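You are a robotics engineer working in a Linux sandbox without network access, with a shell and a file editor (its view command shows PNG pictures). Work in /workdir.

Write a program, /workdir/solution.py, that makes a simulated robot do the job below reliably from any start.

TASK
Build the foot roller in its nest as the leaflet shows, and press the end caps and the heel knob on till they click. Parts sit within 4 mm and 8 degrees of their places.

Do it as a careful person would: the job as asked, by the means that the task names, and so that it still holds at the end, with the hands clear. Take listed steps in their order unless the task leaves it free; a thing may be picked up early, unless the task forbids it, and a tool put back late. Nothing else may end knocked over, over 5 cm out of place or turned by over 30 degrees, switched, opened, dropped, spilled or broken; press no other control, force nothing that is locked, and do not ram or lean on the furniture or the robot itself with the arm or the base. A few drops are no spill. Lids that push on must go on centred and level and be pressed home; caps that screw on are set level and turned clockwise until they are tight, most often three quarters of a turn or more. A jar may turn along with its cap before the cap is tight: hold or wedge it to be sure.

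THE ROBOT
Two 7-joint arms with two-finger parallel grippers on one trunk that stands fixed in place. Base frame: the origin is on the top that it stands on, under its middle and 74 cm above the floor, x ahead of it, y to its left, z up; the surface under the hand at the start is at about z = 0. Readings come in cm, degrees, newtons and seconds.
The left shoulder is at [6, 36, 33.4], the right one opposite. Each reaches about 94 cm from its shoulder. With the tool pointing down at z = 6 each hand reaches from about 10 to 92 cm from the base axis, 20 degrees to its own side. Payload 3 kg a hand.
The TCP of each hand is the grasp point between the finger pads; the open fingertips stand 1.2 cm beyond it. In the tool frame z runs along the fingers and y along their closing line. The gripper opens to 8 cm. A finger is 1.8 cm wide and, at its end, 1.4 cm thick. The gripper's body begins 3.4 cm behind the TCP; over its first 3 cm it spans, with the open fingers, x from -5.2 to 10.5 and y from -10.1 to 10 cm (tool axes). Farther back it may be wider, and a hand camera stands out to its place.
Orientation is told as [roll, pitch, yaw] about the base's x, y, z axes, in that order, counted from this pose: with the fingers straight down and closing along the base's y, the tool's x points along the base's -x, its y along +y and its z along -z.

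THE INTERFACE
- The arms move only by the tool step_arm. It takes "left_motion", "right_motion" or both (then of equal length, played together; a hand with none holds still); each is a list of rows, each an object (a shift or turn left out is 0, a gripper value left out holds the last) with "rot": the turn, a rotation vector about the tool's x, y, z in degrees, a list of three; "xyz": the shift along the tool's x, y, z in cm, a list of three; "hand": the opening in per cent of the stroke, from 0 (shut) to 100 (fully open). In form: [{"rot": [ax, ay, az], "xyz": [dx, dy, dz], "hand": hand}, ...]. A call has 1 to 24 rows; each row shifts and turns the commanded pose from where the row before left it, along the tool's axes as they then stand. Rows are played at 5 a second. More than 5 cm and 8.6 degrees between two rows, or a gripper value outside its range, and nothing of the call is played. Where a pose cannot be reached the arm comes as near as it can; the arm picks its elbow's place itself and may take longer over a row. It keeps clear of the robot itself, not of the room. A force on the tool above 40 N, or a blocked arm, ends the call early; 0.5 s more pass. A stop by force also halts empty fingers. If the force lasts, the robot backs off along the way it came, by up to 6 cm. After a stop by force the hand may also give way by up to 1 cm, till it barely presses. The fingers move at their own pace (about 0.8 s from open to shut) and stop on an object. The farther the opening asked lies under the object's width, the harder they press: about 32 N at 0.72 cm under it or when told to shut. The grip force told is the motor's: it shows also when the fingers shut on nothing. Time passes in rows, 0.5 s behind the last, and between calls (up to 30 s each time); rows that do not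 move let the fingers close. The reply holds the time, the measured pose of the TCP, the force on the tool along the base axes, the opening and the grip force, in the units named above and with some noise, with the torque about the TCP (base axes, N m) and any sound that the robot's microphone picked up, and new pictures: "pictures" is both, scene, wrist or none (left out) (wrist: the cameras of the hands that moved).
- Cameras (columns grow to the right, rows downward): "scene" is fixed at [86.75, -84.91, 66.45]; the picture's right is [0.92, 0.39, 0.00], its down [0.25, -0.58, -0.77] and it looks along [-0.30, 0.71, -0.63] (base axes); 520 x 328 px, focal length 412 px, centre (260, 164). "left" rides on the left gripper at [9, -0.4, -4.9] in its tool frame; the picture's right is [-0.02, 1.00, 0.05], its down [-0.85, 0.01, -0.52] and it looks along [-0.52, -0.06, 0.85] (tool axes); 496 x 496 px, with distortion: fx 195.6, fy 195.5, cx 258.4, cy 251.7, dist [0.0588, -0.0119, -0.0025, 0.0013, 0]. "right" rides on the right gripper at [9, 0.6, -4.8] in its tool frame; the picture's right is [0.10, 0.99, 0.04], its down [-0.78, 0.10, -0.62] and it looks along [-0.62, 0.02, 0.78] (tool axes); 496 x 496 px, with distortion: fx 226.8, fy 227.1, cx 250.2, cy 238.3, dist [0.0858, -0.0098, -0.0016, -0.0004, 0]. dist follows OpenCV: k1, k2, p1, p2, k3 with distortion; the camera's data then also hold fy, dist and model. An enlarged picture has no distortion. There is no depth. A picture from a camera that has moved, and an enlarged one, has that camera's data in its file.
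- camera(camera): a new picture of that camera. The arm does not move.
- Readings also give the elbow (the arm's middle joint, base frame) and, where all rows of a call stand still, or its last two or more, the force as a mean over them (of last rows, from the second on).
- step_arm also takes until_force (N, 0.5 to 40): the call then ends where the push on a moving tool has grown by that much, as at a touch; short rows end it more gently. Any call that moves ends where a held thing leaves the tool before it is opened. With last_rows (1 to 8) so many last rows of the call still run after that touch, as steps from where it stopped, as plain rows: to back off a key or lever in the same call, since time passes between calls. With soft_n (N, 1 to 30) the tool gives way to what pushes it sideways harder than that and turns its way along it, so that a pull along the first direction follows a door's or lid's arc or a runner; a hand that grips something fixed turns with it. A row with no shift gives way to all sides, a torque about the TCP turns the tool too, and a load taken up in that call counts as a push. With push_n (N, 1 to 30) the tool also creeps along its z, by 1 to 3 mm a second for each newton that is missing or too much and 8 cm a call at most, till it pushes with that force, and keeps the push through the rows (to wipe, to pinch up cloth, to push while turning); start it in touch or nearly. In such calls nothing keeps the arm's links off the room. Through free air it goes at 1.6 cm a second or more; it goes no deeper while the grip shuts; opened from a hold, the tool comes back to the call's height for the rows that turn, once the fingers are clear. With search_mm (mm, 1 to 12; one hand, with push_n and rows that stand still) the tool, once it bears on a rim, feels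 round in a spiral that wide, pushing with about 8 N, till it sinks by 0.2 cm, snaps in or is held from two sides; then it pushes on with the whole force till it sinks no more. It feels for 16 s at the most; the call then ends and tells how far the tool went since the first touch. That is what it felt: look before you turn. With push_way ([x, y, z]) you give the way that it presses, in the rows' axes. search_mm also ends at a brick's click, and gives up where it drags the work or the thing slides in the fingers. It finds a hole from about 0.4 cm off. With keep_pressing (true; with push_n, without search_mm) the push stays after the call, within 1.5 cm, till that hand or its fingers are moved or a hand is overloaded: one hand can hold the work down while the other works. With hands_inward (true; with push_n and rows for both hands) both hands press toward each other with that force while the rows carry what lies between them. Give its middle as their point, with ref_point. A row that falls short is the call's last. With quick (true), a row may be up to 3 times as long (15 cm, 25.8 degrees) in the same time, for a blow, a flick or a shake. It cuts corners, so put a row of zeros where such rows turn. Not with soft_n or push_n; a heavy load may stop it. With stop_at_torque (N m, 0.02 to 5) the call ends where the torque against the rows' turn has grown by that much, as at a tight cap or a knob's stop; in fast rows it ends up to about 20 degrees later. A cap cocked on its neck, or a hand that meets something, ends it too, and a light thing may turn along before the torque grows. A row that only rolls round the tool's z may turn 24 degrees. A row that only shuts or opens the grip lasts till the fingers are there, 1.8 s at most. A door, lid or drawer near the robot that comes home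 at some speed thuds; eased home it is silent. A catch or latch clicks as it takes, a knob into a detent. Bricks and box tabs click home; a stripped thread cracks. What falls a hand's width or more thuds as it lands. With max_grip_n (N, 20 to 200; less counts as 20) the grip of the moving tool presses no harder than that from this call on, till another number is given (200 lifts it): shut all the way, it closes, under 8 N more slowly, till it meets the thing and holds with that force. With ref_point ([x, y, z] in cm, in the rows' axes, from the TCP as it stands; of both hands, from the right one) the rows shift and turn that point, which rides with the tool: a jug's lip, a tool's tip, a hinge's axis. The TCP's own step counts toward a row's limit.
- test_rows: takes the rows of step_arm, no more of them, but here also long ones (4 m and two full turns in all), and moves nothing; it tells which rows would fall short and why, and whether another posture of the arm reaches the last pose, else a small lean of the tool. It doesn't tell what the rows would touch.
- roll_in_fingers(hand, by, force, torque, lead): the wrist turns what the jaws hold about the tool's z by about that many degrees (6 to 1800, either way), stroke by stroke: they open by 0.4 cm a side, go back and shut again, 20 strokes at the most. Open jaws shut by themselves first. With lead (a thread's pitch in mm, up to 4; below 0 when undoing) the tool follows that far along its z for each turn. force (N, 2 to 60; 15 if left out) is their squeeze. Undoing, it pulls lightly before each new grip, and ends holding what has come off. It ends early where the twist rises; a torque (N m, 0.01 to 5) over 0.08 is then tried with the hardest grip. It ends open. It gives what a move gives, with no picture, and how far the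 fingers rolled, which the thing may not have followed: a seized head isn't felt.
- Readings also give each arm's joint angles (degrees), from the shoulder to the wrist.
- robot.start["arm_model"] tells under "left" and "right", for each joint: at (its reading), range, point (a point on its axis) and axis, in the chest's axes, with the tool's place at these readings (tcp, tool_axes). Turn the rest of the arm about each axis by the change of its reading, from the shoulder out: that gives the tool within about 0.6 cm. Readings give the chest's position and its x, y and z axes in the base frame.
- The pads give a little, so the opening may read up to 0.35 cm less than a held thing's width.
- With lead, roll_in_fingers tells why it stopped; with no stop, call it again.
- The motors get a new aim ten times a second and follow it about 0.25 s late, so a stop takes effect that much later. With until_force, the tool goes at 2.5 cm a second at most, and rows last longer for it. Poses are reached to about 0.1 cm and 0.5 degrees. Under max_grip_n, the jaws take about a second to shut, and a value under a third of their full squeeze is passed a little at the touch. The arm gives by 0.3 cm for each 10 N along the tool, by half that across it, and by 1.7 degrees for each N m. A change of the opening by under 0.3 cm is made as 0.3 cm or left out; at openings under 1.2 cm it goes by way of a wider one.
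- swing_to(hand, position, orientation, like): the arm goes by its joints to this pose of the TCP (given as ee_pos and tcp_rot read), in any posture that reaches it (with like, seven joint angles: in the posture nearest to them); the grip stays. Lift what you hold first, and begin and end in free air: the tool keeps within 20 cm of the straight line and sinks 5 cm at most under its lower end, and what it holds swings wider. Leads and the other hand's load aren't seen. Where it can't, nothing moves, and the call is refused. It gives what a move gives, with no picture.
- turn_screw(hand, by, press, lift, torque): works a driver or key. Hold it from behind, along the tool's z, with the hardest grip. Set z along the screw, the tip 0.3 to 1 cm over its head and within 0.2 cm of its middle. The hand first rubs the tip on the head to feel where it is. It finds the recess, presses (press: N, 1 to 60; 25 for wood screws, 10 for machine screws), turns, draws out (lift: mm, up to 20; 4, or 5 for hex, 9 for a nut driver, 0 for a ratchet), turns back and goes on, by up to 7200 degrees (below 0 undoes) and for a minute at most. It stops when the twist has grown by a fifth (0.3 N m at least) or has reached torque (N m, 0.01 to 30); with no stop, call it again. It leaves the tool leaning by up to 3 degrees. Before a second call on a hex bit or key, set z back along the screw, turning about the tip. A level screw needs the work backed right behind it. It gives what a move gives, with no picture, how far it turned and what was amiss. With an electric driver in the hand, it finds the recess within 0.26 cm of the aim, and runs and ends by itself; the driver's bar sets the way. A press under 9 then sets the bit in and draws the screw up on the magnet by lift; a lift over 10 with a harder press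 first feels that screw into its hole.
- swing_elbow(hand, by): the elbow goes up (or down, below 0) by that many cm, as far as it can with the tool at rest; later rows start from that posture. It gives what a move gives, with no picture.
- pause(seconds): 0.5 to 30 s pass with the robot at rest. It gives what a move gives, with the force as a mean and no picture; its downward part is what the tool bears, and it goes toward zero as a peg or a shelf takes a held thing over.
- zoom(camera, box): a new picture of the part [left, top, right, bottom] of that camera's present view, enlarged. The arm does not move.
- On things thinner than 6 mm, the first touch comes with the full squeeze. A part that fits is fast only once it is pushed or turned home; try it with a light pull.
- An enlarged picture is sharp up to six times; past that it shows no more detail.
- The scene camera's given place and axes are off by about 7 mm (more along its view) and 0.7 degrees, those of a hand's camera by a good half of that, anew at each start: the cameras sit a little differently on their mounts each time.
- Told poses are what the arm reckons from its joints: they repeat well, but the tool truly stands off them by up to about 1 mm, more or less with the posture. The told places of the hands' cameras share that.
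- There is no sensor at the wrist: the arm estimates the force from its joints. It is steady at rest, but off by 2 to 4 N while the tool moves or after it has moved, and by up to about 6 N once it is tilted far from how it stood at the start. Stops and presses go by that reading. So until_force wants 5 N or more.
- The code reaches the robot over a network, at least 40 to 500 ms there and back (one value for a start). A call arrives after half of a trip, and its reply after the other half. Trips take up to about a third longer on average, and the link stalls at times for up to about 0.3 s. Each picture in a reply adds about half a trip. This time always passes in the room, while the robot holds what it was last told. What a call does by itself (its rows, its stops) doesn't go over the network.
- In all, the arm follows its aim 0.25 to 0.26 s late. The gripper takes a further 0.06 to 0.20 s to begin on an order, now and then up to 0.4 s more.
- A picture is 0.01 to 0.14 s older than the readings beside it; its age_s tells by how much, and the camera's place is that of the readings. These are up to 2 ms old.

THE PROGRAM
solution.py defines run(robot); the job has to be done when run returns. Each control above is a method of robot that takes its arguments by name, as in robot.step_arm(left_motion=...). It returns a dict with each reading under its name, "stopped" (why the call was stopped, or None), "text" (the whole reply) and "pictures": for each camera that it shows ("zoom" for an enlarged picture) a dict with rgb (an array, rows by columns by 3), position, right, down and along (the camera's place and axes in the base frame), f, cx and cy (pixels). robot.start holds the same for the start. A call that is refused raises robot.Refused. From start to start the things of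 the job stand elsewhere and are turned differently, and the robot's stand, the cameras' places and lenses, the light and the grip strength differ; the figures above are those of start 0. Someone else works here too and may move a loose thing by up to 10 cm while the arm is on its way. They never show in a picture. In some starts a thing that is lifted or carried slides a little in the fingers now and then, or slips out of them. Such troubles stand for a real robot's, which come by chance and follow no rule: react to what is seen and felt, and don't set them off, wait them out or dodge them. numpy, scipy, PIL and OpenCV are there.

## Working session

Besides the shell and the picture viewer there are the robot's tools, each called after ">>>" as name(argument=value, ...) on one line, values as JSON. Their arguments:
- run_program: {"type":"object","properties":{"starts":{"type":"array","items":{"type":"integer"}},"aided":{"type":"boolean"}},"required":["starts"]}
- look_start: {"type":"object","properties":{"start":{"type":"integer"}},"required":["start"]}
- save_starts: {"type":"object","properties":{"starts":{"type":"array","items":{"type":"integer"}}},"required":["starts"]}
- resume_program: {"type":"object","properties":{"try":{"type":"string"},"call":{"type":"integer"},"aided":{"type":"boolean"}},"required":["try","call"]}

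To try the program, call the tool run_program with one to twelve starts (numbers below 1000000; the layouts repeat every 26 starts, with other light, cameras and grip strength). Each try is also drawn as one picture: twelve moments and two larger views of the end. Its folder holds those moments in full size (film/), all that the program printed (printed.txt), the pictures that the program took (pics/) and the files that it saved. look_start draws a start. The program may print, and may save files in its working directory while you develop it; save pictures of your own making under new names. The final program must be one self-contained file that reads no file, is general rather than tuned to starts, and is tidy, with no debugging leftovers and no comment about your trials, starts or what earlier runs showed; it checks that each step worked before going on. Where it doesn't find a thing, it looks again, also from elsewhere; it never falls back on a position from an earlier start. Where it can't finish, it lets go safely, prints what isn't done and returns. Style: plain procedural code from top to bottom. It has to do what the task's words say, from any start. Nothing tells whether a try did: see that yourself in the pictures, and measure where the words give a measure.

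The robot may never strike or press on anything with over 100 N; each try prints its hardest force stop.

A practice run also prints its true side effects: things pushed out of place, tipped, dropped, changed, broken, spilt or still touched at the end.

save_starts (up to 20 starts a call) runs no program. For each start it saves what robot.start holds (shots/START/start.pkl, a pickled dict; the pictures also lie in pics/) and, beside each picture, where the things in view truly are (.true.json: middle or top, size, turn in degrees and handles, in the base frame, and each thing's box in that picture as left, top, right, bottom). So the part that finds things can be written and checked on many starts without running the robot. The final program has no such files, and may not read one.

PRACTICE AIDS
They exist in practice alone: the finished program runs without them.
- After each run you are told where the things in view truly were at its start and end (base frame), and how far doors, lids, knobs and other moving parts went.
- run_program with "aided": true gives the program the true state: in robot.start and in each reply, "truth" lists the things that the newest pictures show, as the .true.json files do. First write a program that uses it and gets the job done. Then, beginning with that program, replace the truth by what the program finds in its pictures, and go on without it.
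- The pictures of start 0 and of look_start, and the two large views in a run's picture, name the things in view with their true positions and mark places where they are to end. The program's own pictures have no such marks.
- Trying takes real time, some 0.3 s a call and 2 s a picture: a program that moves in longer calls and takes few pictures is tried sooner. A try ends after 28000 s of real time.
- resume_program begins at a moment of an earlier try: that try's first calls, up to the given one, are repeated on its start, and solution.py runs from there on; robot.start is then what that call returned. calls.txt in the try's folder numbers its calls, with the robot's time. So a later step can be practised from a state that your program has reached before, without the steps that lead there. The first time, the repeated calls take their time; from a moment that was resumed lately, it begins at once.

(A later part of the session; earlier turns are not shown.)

```bash
cd /workdir && cat src/6_job.py
```

```text
# ---------------------------------------------------------------- the steps of the job

def refit_frame(view, seek=False):
    """Measures the frame anew, as it can creep; tells whether the picture was good for that."""
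    before = dict(WORK)
    share = fit_frame([view], [3, 3, 0.05, 3, 0] if seek else [0.3, 0.3, 0.05, 0.5, 0], (0.4, 0.25, 0.12), seek)
    log("   refit", share, (WORK["origin"] - before["origin"]) @ WORK["axes"], heading_of(before["axes"][:, 0])); keep(view, "refit", before=before) #D
    if share < 0.85:
        WORK.update(before)
    return share >= 0.85


def review(robot, parts):
    """Looks at the frame from above, from both sides if need be; returns the parts that don't show."""
    for hand in sorted(HANDS, key=lambda hand: norm(pose(hand)[0] - WORK["origin"])):
        headings = [SIDE[hand] * heading for heading in (-90, -60, -120, 90, 60, 120, 0, 180)]
        view = look_at(robot, hand, to_base([-2.5, 0, 2]), headings, [22, 28], frame_ball())
        if view:
            if not refit_frame(view):
                refit_frame(view, seek=True)
            parts = [part for part in parts if not shows(view, part)]
            log("  review", hand, [show(p) for p in parts]) #D
            if not parts:
                break
    return parts


def slot_y(slot):
    return WALL_IN - (slot + 0.5) * ROLLER_LENGTH


def row_of(x):
    """The rollers that the leaflet shows in a row, from the side where the axle goes in."""
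    return [{"kind": kind, "centre": to_base((x, slot_y(slot), ROLLER_Z)), "axis": WORK["axes"][:, 1], "slot": slot}
            for slot, kind in enumerate(PATTERN[ROWS.index(x)])]


def close_up(robot, hand, x):
    """Pushes a row's first three rollers together with the shut fingers, to make room for the fourth."""
    axes = tool_axes(np.copysign(90, heading_of(pose(hand)[1][:, 0])))
    touch = to_base((x, slot_y(2.5), ROLLER_Z)) + WORK["axes"] @ [0, -0.9, 0.9]
    ahead = WORK["axes"][:, 1]
    set_jaws(robot, hand, 0)
    glide(robot, hand, touch - 0.8 * ahead + 3 * Z, axes)
    if glide(robot, hand, touch - 0.8 * ahead, step=0.4, until_force=8):
        glide(robot, hand, touch + 0.3 * ahead, step=0.1, until_force=7)
        log("  closed up", (pose(hand)[0] - touch) @ WORK["axes"], force(hand) @ WORK["axes"]) #D
        glide(robot, hand, touch - 0.7 * ahead)
    rise(robot, hand)


def place_roller(robot, kind, x, slot):
    """Lowers a roller into its row, a little short of its place, and slides it up to its neighbour."""
    last = any(part.get("fitted") == (x, slot + 1) for part in PARTS) or slot == 3
    entry = slot_y(slot) - (0.2 if last else 0.5)
    goal = {"hands": ("right", "left"), "axis": Y, "headings": (90, -90), "lean": 15,
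            "way": [(x, entry, 7.0), (x, entry, ROLLER_Z + 0.3)]}
    hand = fetch(robot, kind, goal)
    if not hand:
        return False
    refit_frame(snap(robot, hand, frame_ball()))
    low, on_wall = ROLLER_Z + 0.12, WALL_TOP + 1.7
    for _ in range(7):
        move_load(robot, hand, (x, entry, 6.7), Y)
        move_load(robot, hand, (x, entry, low), Y, 0.2, until_force=8)
        if holds(hand) and low + 0.35 < load_at(hand)[2] < on_wall - 0.2:
            move_load(robot, hand, (x, entry, low), Y, 0.2, until_force=16)
        if not holds(hand):
            return False
        height = load_at(hand)[2]
        log("  lowered", entry, load_at(hand), force(hand)) #D
        if height < low + 0.35:
            if not last:
                move_load(robot, hand, (x, slot_y(slot) + 0.35, low + 0.05), Y, 0.1, until_force=7)
            done = let_go(robot, hand, fitted=(x, slot))
            if done and slot == 2 and not last:
                close_up(robot, hand, x)
            return done
        entry += 0.1 if slot == 3 and abs(height - on_wall) < 0.17 else -0.1 if last else -0.35
        move_load(robot, hand, load_at(hand) * [1, 1, 0] + 6.7 * Z, Y)
    set_down(robot, hand)
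    return False


def fill_row(robot, x):
    """Lays in a row's rollers, and again those that a look from above then doesn't show."""
    survey(robot, COLOURS, STORES["brown"])
    missing = row_of(x)
    for _ in range(3):
        for roller in missing:
            PARTS[:] = [part for part in PARTS if part.get("fitted") != (x, roller["slot"])]
            if not any(place_roller(robot, roller["kind"], x, roller["slot"]) for _ in range(3)):
                break
        missing = review(robot, row_of(x))
        if not missing:
            return True
    return False


def sight_axle(robot, hand, point):
    """Holds an axle's tip before the frame's wall, where it shows plainly, to see how the axle points."""
    level = HELD[hand]["axis"]
    for droop in (0, 5, -5):
        HELD[hand]["axis"] = turn(Y, droop) @ level
        move_load(robot, hand, point, -Y)
        if not holds(hand):
            return
        place, axes = pose(hand)
        axle = carried(HELD[hand], place, axes)
        tip = axle["centre"] + WORK["scale"] * (AXLE_TIP - 0.7) * axle["axis"]
        shifts = np.array(list(product(np.arange(-0.6, 0.6, 0.03), [0], np.arange(-1.3, 1.3, 0.03))))
        view = snap(robot, hand, np.array([[*tip, 2.5]]))
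        seen, strength = disc_at(view, tip + shifts @ WORK["axes"].T, 0.36)
        true_of(robot, axle); keep(view, "tip", fit=dict(axle, axis=unit(seen - axle["centre"]))); log("   tip", droop, (seen - tip) @ WORK["axes"], strength, "err", err_of(dict(axle, axis=unit(seen - axle["centre"])), WORK["axes"])) #D
        if strength > 0.15:
            level = unit(seen - axle["centre"]) @ axes
            break
    HELD[hand]["axis"] = level


def place_axle(robot, x):
    """Threads an axle through the near wall, the row of rollers and the far wall."""
    home = np.array([x, WALL_OUT + 1.03, HOLE_Z])
    start = np.array([x, WALL_OUT + AXLE_TIP + 0.8, HOLE_Z])
    goal = {"hands": ("left", "right"), "axis": -Y, "headings": (90,), "lean": 25,
            "way": [start + [0, 1, 2.5], *np.linspace(start, home + 0.3 * Y, 10)]}
    survey(robot, ("axle", "knob", "cap"), STORES["axle"])
    hand = fetch(robot, "axle", goal)
    if not hand:
        return False
    for count, nudge in enumerate(np.array(NUDGES)):
        if count % 3 == 0:
            sight_axle(robot, hand, start + [1.4, 0.6, -0.2])
        move_load(robot, hand, start + nudge, -Y, until_force=12)
        entered = move_load(robot, hand, start + nudge - 3 * Y, -Y, 0.2, until_force=8)
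        if entered and move_load(robot, hand, home + nudge / 2 + 3.5 * Y, -Y, 0.5, until_force=12):
            move_load(robot, hand, home - 0.2 * Y, -Y, 0.25, until_force=12)
        if not holds(hand):
            return False
        log("  pushed", nudge, load_at(hand), force(hand) @ WORK["axes"]) #D
        if norm(load_at(hand) - home) < 0.45:
            return let_go(robot, hand, fitted=True)
        move_load(robot, hand, start + nudge + 0.6 * Y, -Y, 0.8, until_force=25)
        if not holds(hand) or entered and count > 1:
            break
    set_down(robot, hand)
    return False


def press(robot, ways, clicks):
    """Presses with each hand along its way, harder and harder, till one more click is heard; then eases off."""
    rest = {hand: force(hand) for hand in ways}
    first = {hand: pose(hand)[0] for hand in ways}
    for wanted in [4] * 3 + list(range(6, 33, 2)) + [32] * 3:
        if NOW["clicks"] > clicks or sum((pose(hand)[0] - first[hand]) @ way for hand, way in ways.items()) > 1.5:
            break
        lacking = {hand: wanted + (force(hand) - rest[hand]) @ way for hand, way in ways.items()}
        if not play(robot, {hand: [(ORDERED[hand][0] + np.clip(lacking[hand] / 35, -0.1, 0.2) * way, ORDERED[hand][1])]
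                            for hand, way in ways.items()}):
            break
        log("   press", wanted, *[np.r_[-(force(h) - rest[h]) @ w, (pose(h)[0] - first[h]) @ w] for h, w in ways.items()]) #D
    play(robot, {hand: line_to(hand, pose(hand)[0] - 0.05 * way, ORDERED[hand][1], 5) for hand, way in ways.items()})


def back_axle(robot, hand, x):
    """Sets the side of the shut fingers behind an axle's head."""
    beside = body_balls(OTHER[hand], joints(OTHER[hand]))
    touch = to_base((x, WALL_OUT + 2.05, HOLE_Z)) + WORK["axes"] @ [0, 0.95, 0.1]
    away = WORK["axes"][:, 1]
    way = [touch + 2 * away + HOVER * Z, touch + 1.5 * away, touch + 0.5 * away]
    for roll, lean, heading in product((0, 15, -15, 30, -30), (0, 8, 16), (90, 70, 110)):
        axes = tool_axes(heading, lean, roll)
        q = reach(hand, [(place, axes) for place in way], 0, beside=beside)
        if q is not None:
            set_jaws(robot, hand, 0)
            log("  back", roll, lean, heading, q.round()) #D
            if follow(robot, hand, q) and glide(robot, hand, way[1], axes, until_force=10):
                glide(robot, hand, touch, axes, 0.2, until_force=7)
                return True
    log("  no backing pose") #D
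    return False


def seat(robot, hand, goal, backing=None):
    """Slips the load on at the end of the goal's way and presses it home; tells whether it clicked.

    On a rim it feels for the hole. After a miss it backs off and looks at the load again.
    """
    home, axis, clicks = goal["way"][-1], goal["axis"], NOW["clicks"]
    way = WORK["axes"] @ axis
    for _ in range(3):
        move_load(robot, hand, home - 1.7 * axis, axis)
        move_load(robot, hand, home - 0.3 * axis, axis, 0.12, until_force=8)
        if holds(hand) and (home - load_at(hand)) @ axis > 0.65:
            log("  on rim", load_at(hand) - home) #D
            play(robot, {hand: [ORDERED[hand]] * 3}, push_n=10, push_way=(way @ pose(hand)[1]).tolist(), search_mm=4)
            ORDERED[hand] = pose(hand)
        if not holds(hand):
            return False
        log("  slipped on", load_at(hand) - home, force(hand) @ WORK["axes"]) #D
        if norm(home - load_at(hand)) < 0.75:
            press(robot, {hand: way, backing: -way} if backing else {hand: way}, clicks)
        if NOW["clicks"] > clicks:
            return True
        glide(robot, hand, pose(hand)[0] - 1.5 * way, step=0.3, until_force=15)
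        if move_load(robot, hand, goal["way"][0], axis, until_force=15):
            inspect(robot, hand)
    return False


def place_cap(robot, x):
    """Slips a cap on an axle's tip and presses it home against the other hand.

    The way starts over the bare board, against which the cap shows well in the fingers.
    """
    home = np.array([x, -WALL_OUT - 1.2, HOLE_Z - 0.07])
    home = home + OFFSET[[0, 2, 1]] #D
    goal = {"hands": ("right",), "axis": Y, "headings": (-90,), "lean": 20,
            "way": [home + [0, -13, 1.5], home - 2.5 * Y, home]}
    survey(robot, ("knob", "cap"), STORES["cap"])
    hand = fetch(robot, "cap", goal)
    if not hand:
        return False
    other = OTHER[hand]
    if move_load(robot, hand, goal["way"][1], Y) and back_axle(robot, other, x):
        clicked = seat(robot, hand, goal, other)
        glide(robot, other, pose(other)[0] + WORK["axes"][:, 1])
        rise(robot, other)
        if clicked:
            return let_go(robot, hand, fitted=True)
    set_down(robot, hand)
    return False


def place_knob(robot):
    """Sets the knob's peg in the socket and presses it home."""
    home = SOCKET + 2.45 * Z
    home = home + OFFSET #D
    goal = {"hands": ("left", "right"), "axis": -Z, "headings": (90, -90, 60, -60, 120, -120, 30, -30, 0), "lean": 46,
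            "way": [home + 4 * Z, home]}
    survey(robot, ("knob",), STORES["knob"])
    hand = fetch(robot, "knob", goal)
    if not hand:
        return False
    if seat(robot, hand, goal):
        return let_go(robot, hand, fitted=True)
    set_down(robot, hand)
    return False


def build(robot):
    """Takes the leaflet's steps in their order; returns what is left undone, if anything."""
    if not measure_frame(robot):
        return "everything, as the frame was not found"
    survey(robot, ("axle", "knob", "cap"), STORES["axle"])
    survey(robot, ("knob", "cap"), STORES["cap"])
    for p in PARTS: log("   ", show(p)) #D
    for number, x in enumerate(ROWS, 1):
        if not fill_row(robot, x):
            return f"the rollers of row {number}, and all steps after them"
        if not any(place_axle(robot, x) for _ in range(3)):
            return f"the axle of row {number}, and all steps after it"
    for number, x in enumerate(ROWS, 1):
        review(robot, [])
        if not any(place_cap(robot, x) for _ in range(3)):
            return f"the end cap of row {number}, and all steps after it"
    review(robot, [])
    if not any(place_knob(robot) for _ in range(3)):
        return "the heel knob"
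    knobs = [part for part in PARTS if part["kind"] == "knob" and part.get("fitted")]
    if review(robot, [roller for x in ROWS for roller in row_of(x)] + knobs):
        return "the last look does not show every roller and the knob in its place"
    return None


def withdraw(robot):
    """Lays down whatever the hands still hold and takes them clear of the work."""
    for hand in sorted(HANDS, key=lambda hand: norm(pose(hand)[0] - WORK["origin"])):
        ORDERED[hand] = pose(hand)
        set_down(robot, hand)
        if not park(robot, hand):
            rise(robot, hand, 10)


def run(robot):
    note(robot.start)
    load_arms(robot.start)
    load_eyes(robot.start)
    try:
        undone = guarded(robot, build) #D
        #F undone = build(robot)
    except robot.Refused as refusal:
        undone = f"the rest of the job, as the robot refused a call ({refusal})"
    withdraw(robot)
    final(robot) #D
    print("Not done: " + undone if undone else "The foot roller is built.")
```

```bash
cd /workdir && cat src/4_parts.py
```

```text
# ---------------------------------------------------------------- finding the parts

def raw_tints(view):
    image = np.log(cv2.GaussianBlur(view["rgb"], (0, 0), 0.7) + np.float32(6))
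    return image @ np.array([[1, 0, 0], [-1, 1, 1], [0, -1, 0]], np.float32)


def note_board_colour(views):
    bare = to_base([(x, y, 0) for x in range(-18, 11) for y in range(-35, 38) if abs(y) > 10])
    for hand in HANDS:
        samples = [sample(raw_tints(view), project(view, bare))[in_sight(view, bare)]
                   for view in views if view["camera"] == hand]
        EYE[hand]["board"] = np.median(np.vstack(samples), 0).astype(np.float32)


def tints(view):
    """Each pixel's red over green, green over blue and brightness, counted from the board's colour."""
    if "tints" not in view:
        view["tints"] = raw_tints(view) - EYE[view["camera"]]["board"]
    return view["tints"]


def likeness(tint, kind):
    """How much pixels look like a kind of part: near 1 on the part, near 0 on the lit board."""
    red, _, light = np.moveaxis(tint, -1, 0)
    return -1.5 * red - 0.5 if kind in ("teal", "knob") else 1.5 * red.clip(0) - 0.5 * light.clip(-2, 0.3)


def in_frame(x, y):
    return abs(y) < WALL_OUT and -14.2 < x < 9.1


def ground_at(x, y):
    if in_frame(x, y):
        return 1.017
    return 0.0 if -19.8 < x < 11 and -35.8 < y < 38.8 else TABLE_Z


def resting(kind, x, y, heading, dip=None):
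    """A part that rests at a place, its axis dipping as it does by itself unless dip is given."""
    racked = kind == "axle" and -18.5 < x < -8 and 10 < y < 30
    if dip is None:
        dip = 0.0 if racked else {"knob": 14.0, "axle": 2.4}.get(kind, 0.0)
    along, radius = np.vstack(SHAPES[kind]).T
    height = (along * np.sin(np.radians(dip)) + radius * np.cos(np.radians(dip))).max()
    return {"kind": kind, "centre": to_base([x, y, ground_at(x, y) + height + (0.2 if racked else 0.04)]),
            "axis": WORK["axes"] @ turn(Z, heading) @ turn(Y, dip) @ X}


def outline(view, part):
    """For each piece of a part: points on its outline as the view shows it, and their outward normals."""
    circle, rims = circle_round(part["axis"]), []
    for piece in pieces(part["kind"]):
        cloud = np.vstack([part["centre"] + along * part["axis"] + radius * circle for along, radius in piece])
        pixels = project(view, cloud)
        hull = cv2.convexHull(pixels.astype(np.float32), returnPoints=False).ravel()
        hull = np.r_[hull, hull[0]]
        sides = np.diff(pixels[hull], axis=0)
        way = np.r_[0, np.cumsum(norm(sides))]
        stops = (np.arange(64) + 0.5) * way[-1] / 64
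        points = np.array([np.interp(stops, way, values) for values in cloud[hull].T]).T
        rims.append((points, project(view, points), unit(sides)[np.searchsorted(way, stops) - 1, ::-1] * [1, -1]))
    shown = []
    for points, pixels, normals in rims:
        keep = in_sight(view, points)
        for other, edge, outward in rims:
            if other is not points:
                keep &= ((pixels[:, None] - edge) * outward).sum(-1).max(1) > 1
        shown.append((points[keep], normals[keep]))
    return shown


def match_outline(view, points, normals, span, radius):
    """Where, across an outline, the colours inside it give way to those outside, and how plainly."""
    pixels = project(view, points)
    zoom = view["f"] / ((points - view["place"]) @ view["axes"][:, 2])
    span = max(span, 2 / zoom.mean())
    steps = np.linspace(-2, 2, 49) * span
    lines = pixels[:, None] + (zoom[:, None] * steps)[..., None] * normals[:, None]
    tint = sample(tints(view), lines)
    cells = tuple(np.moveaxis((tint - np.median(tint, (0, 1))) / [0.05, 0.12, 0.2] + 16, -1, 0).clip(0, 31).astype(int))
    counts = []
    for members in ((steps < 0) & (steps > -1.6 * radius), steps > 0):
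        count = np.zeros((32, 32, 32), np.float32)
        np.add.at(count, cells, members / members.sum())
        counts.append(gaussian_filter(count, 0.8, truncate=2.5)[cells] + 1e-4)
    inside = counts[0] / (counts[0] + counts[1])
    fall = -gaussian_filter1d(inside, 4, axis=1, order=1, mode="nearest") * 10
    nudge = max(1.0, 0.06 * zoom.mean()) * normals[:, None]
    sharp = norm((sample(tints(view), lines + nudge) - sample(tints(view), lines - nudge)) * [2, 0.5, 1])
    best = (fall * (0.3 + np.tanh(sharp / 0.5)) * np.exp(-0.5 * (steps / span) ** 2)).argmax(1)
    plain = (fall / 0.6).clip(0, 1) * np.tanh(sharp / 0.25)
    each = np.arange(len(points))
    return lines[each, best], zoom, plain[each, best]


def edge_strength(view, kind, points, normals, step):
    """From -1 to 1: how sharply a part's colour ends at points, going along their normals."""
    nudge = normals * max(1.0, step * view["f"] / np.mean((points - view["place"]) @ view["axes"][:, 2]))
    inner, outer = [likeness(sample(tints(view), project(view, points) + d), kind) for d in (-nudge, nudge)]
    return np.tanh((inner - outer) / 0.25)


def bore_darkness(view, part):
    """Which end of the part the camera faces, and how much darker its middle is than the rest of it."""
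    end = np.sign((view["place"] - part["centre"]) @ part["axis"])
    middle = part["centre"] + end * pieces(part["kind"])[0][-1, 0] * part["axis"]
    inner, outer = [sample(tints(view), project(view, middle + radius * circle_round(part["axis"])))[:, 2]
                    for radius in (0.2, 0.68)]
    return end, np.percentile(outer, 30) - np.percentile(inner, 30)


def skin(view, part):
    """The tints of a patch on the side of a part that faces the camera, its rows along the axis."""
    kind = part["kind"]
    _, across, front = basis(part["axis"], view["place"] - part["centre"]).T
    turns = np.linspace(-0.7, 0.7, 30)[:, None]
    along = np.linspace(-0.1 if kind in ("cap", "axle") else -0.7, 0.7, 30)
    patch = along[:, None, None] * part["axis"] + np.sin(turns) * across + np.cos(turns) * front
    size = (0.25 if kind == "knob" else 0.48) * width_of(kind)
    return sample(tints(view), project(view, part["centre"] + size * patch))


def shows(view, part):
    """Whether a fitted roller or knob is there: the teal ones by their colour, the brown ones by their ribs."""
    tint = skin(view, part)
    if part["kind"] != "brown":
        return np.median(likeness(tint, part["kind"])) > 0.3
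    light = tint[..., 2].mean(1)
    ribs = abs(np.fft.rfft((light - light.mean()) * np.hanning(len(light))))[4]
    return ribs > 0.5 and np.median(likeness(tint, "teal")) < 0.3


def surface_score(view, part):
    """How well the colour, its edge, the ribs or flutes and, on a cap, the bore agree with the part's pose."""
    kind, tint = part["kind"], skin(view, part)
    points, normals = outline(view, part)[0]
    if len(points) < 12:
        return 0.0
    rims = part["centre"] + np.array([0.92, 0.98, 1.04])[:, None, None] * (points - part["centre"])
    score = np.clip(edge_strength(view, kind, rims, normals, 0.07).max(0).mean() / 0.75, 0, 1)
    inside = sample(tints(view), project(view, (points + part["centre"]) / 2))
    score *= np.clip(np.median(likeness(inside, kind)) / 0.3, 0, 1)
    facing = abs(unit(view["place"] - part["centre"]) @ part["axis"])
    if kind in COLOURS and facing > 0.88:
        score *= np.clip(bore_darkness(view, part)[1] / 0.5, 0.3, 1)
    elif kind not in ("knob", "axle"):
        ribs, flutes = [np.diff(tint[..., 2].mean(axis)).var() + 1e-5 for axis in (1, 0)]
        grain = 0.6 + 0.4 * (ribs if kind == "brown" else flutes) / (ribs + flutes)
        if kind == "brown":
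            grain *= 0.5 + 0.5 * np.tanh(ribs / 0.002)
        score *= grain ** min(1, view["f"] / norm(part["centre"] - view["place"]) / 14)
    if kind == "cap" and facing > 0.4:
        end, darkness = bore_darkness(view, part)
        score *= 0.85 + 0.15 * end * np.tanh(8 * (darkness - 0.3))
    return score


def shifted(part, axes, change):
    return dict(part, centre=part["centre"] + axes @ change[:3], axis=turn(axes @ change[3:]) @ part["axis"])


def fit_part(view, guess, axes, doubt):
    """Fits a part to its outline, within the doubt of three shifts and three turns along axes.

    The result's score, from 0 to 1, tells how well outline and colour agree with the picture.
    """
    change, score = np.zeros(6), 0.0
    for span in (0.4, 0.25, 0.15, 0.12):
        part, matches = shifted(guess, axes, change), []
        for piece, (points, normals) in zip(pieces(part["kind"]), outline(view, part)):
            if len(points) > 5:
                offsets = (points - part["centre"]) @ turn(axes @ change[3:])
                matches.append((offsets, normals, *match_outline(view, points, normals, span, piece[:, 1].max())))
        if not matches:
            return dict(guess, score=0.0)
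        offsets, normals, pixels, zoom, plain = map(np.concatenate, zip(*matches))

        def residuals(values):
            points = guess["centre"] + axes @ values[:3] + offsets @ turn(axes @ values[3:]).T
            return ((project(view, points) - pixels) * normals).sum(1) / zoom

        change = robust_fit(residuals, change, doubt, span / 3, 100 * plain ** 2)
        score = np.mean(plain * np.exp(-(residuals(change) / 0.15) ** 2))
    part = shifted(guess, axes, change)
    return dict(part, score=score * surface_score(view, part))


def fit_resting(view, guess):
    lift, tilt = {"axle": (0.08, 1.5), "knob": (0.15, 5)}.get(guess["kind"], (0.06, 1.5))
    return fit_part(view, guess, np.eye(3), [1, 1, lift, tilt, tilt, 20])


def slide(view, guess, shifts):
    """Of the guess's shifts, the one at which its colour ends most plainly along its outline."""
    points, normals = outline(view, guess)[0]
    if len(points) < 12:
        return dict(guess, score=0.0)
    score = edge_strength(view, guess["kind"], points + shifts[:, None], normals, 0.14).mean(1)
    return dict(guess, centre=guess["centre"] + shifts[score.argmax()], score=score.max())


def shaft_from(view, head):
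    """Which way a level steel shaft leads from a head, and how much of it shows."""
    ways = np.array([turn(Z, degrees) @ X for degrees in range(360)])
    points = head + ways[:, None] * np.linspace(1.8, 15.5, 28)[:, None] * WORK["scale"]
    across = unit(np.cross(ways[:, None], points - view["place"]))
    left, middle, right = [sample(tints(view), project(view, points + d * across))[..., :2] for d in (-0.8, 0, 0.8)]
    differs = np.minimum(norm(middle - left), norm(middle - right))
    seen = in_sight(view, points)
    steel = (differs / 0.12).clip(0, 1) * (-middle.sum(-1) / 0.12).clip(0, 1) * seen
    strength = gaussian_filter1d(steel.sum(1) / (seen.sum(1) + 4), 0.7, mode="wrap")
    return ways[strength.argmax()], strength.max()


def disc_at(view, centres, radius):
    """The centre of a steel disc whose upper half borders on the frame's wood, and how much less warm it is."""
    ring = circle_round(unit(centres.mean(0) - view["place"]))
    ring = radius * WORK["scale"] * ring[ring[:, 2] > -0.3]
    core, inner, outer, beyond = [sample(tints(view), project(view, centres[:, None] + size * ring)) @ [1, 1, 0]
                                  for size in (0.3, 0.8, 1.2, 1.5)]
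    plain = (beyond - core).min(1) * in_sight(view, centres)
    best = (np.tanh(4 * (outer - inner)).mean(1) + np.tanh(10 * plain)).argmax()
    return centres[best], plain[best]


def find_tumbled(view, kind, point, shifts):
    """A part that has fallen into the frame, where it may lie at any tilt, also on top of others."""
    sight, guesses = view["place"] - point, []
    stands = [(0, 90), (0, -90), *product(range(0, 180 if kind in COLOURS else 360, 30), range(-60, 61, 30))]
    for (heading, dip), lift in product(stands, (0, 1.5)):
        part = resting(kind, 0, 0, heading, dip)
        part["centre"] = point + sight * (part["centre"][2] + lift - point[2]) / sight[2]
        guesses.append(slide(view, part, shifts))
    guesses.sort(key=lambda part: -part["score"])
    fits = [fit_part(view, guess, np.eye(3), [1, 1, 0.3, 10, 10, 20]) for guess in guesses[:16]]
    return max(fits, key=lambda part: part["score"])


def find_near(view, kind, point):
    """The part of this kind that best explains the picture within 1.5 cm of a point."""
    x, y, _ = to_work(point)
    shifts = np.array(list(product(np.arange(-1.5, 1.6, 0.15), np.arange(-1.5, 1.6, 0.15), [0])))
    if in_frame(x, y) and kind != "axle":
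        return find_tumbled(view, kind, point, shifts)
    shape = "cap" if kind == "axle" else kind
    headings = range(0, 180 if kind in COLOURS else 360, 12 if kind == "knob" else 30)
    guesses = [resting(shape, x, y, heading) for heading in headings]
    if kind != "knob" or np.hypot(x - HOLDER[0], y - HOLDER[1]) < 2:
        guesses += [resting(shape, x, y, 0, dip) for dip in (90, -90)[:1 + (kind == "cap")]]
    guesses = sorted((slide(view, guess, shifts) for guess in guesses), key=lambda part: -part["score"])
    if kind == "axle":
        way, strength = shaft_from(view, guesses[0]["centre"])
        guess = slide(view, resting(kind, *to_work(guesses[0]["centre"])[:2], heading_of(way)), shifts / 3)
        return fit_resting(view, guess) if strength > 0.4 else dict(guess, score=0.0)
    fits = []
    for guess in guesses[:31 if kind == "knob" else 5]:
        x, y, _ = to_work(guess["centre"])
        fits.append(fit_resting(view, resting(kind, x, y, heading_of(guess["axis"]), 90 - angle(guess["axis"], -Z))))
    return max(fits, key=lambda part: part["score"] - (0.15 if kind in COLOURS else 0.04) * abs(part["axis"][2]))


def known(view, part):
    """Whether what looks like a new part is the knob's holder or a part that was seen before."""
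    for other in PARTS:
        apart = other["centre"] - part["centre"]
        if other.get("fitted"):
            apart = np.cross(apart, unit(part["centre"] - view["place"]))
        if norm(apart) < 0.35 * (width_of(part["kind"]) + width_of(other["kind"])):
            return True
    return part["kind"] != "knob" and norm((to_work(part["centre"]) - HOLDER)[:2]) < 2


def all_seen(kind):
    return sum(part["kind"] == kind and misses(part) < GIVE_UP for part in PARTS) >= COUNT[kind]


def blobs(view, kind, points):
    """Where, on a grid of points, the view shows patches of a kind's colour that belong to no known part."""
    like, cells = likeness(sample(tints(view), project(view, points)), kind).clip(0, 1.5), width_of(kind) / 0.2
    sights = unit(points - view["place"])
    for part in PARTS:
        like *= norm(np.cross(sights, part["centre"] - view["place"])) > 0.6 * width_of(part["kind"])
    blob = gaussian_filter(like, cells / 4) - gaussian_filter(like, cells * 0.8)
    seen = in_sight(view, points) & (to_work(points)[..., 0] < 14) & (leaflet_gap(points + Z) > 0)
    peaks = (blob == cv2.dilate(blob, np.ones((9, 9)))) & (blob > 0.12) & seen
    return points[peaks][np.argsort(-blob[peaks])[:14]]


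def find_parts(view, kinds, middle, size):
    """Replaces what is known of the loose parts within size of middle by what the view shows.

    Two parts that touch show as one patch, so a second round looks at what the first has left over.
    """
    def within(part):
        rim = part["centre"] + 0.8 * circle_round(Z)
        return (abs(to_work(part["centre"])[:2] - middle) < size).all() and in_sight(view, rim).all()

    PARTS[:] = [part for part in PARTS if part.get("fitted") or part["kind"] not in kinds or not within(part)]
    xs, ys = [np.arange(at - half - 3, at + half + 3, 0.2) for at, half in zip(middle, size)]
    grid = to_base(np.dstack(np.meshgrid(xs, ys, [1.4], indexing="ij")))
    for kind in chain(kinds, (kind for kind in kinds if not all_seen(kind))):
        found = [find_near(view, kind, point) for point in blobs(view, kind, grid)]
        for part in sorted(found, key=lambda part: -part["score"]):
            if part["score"] > SURE + 0.25 * all_seen(kind) and within(part) and not known(view, part):
                PARTS.append(part)
```

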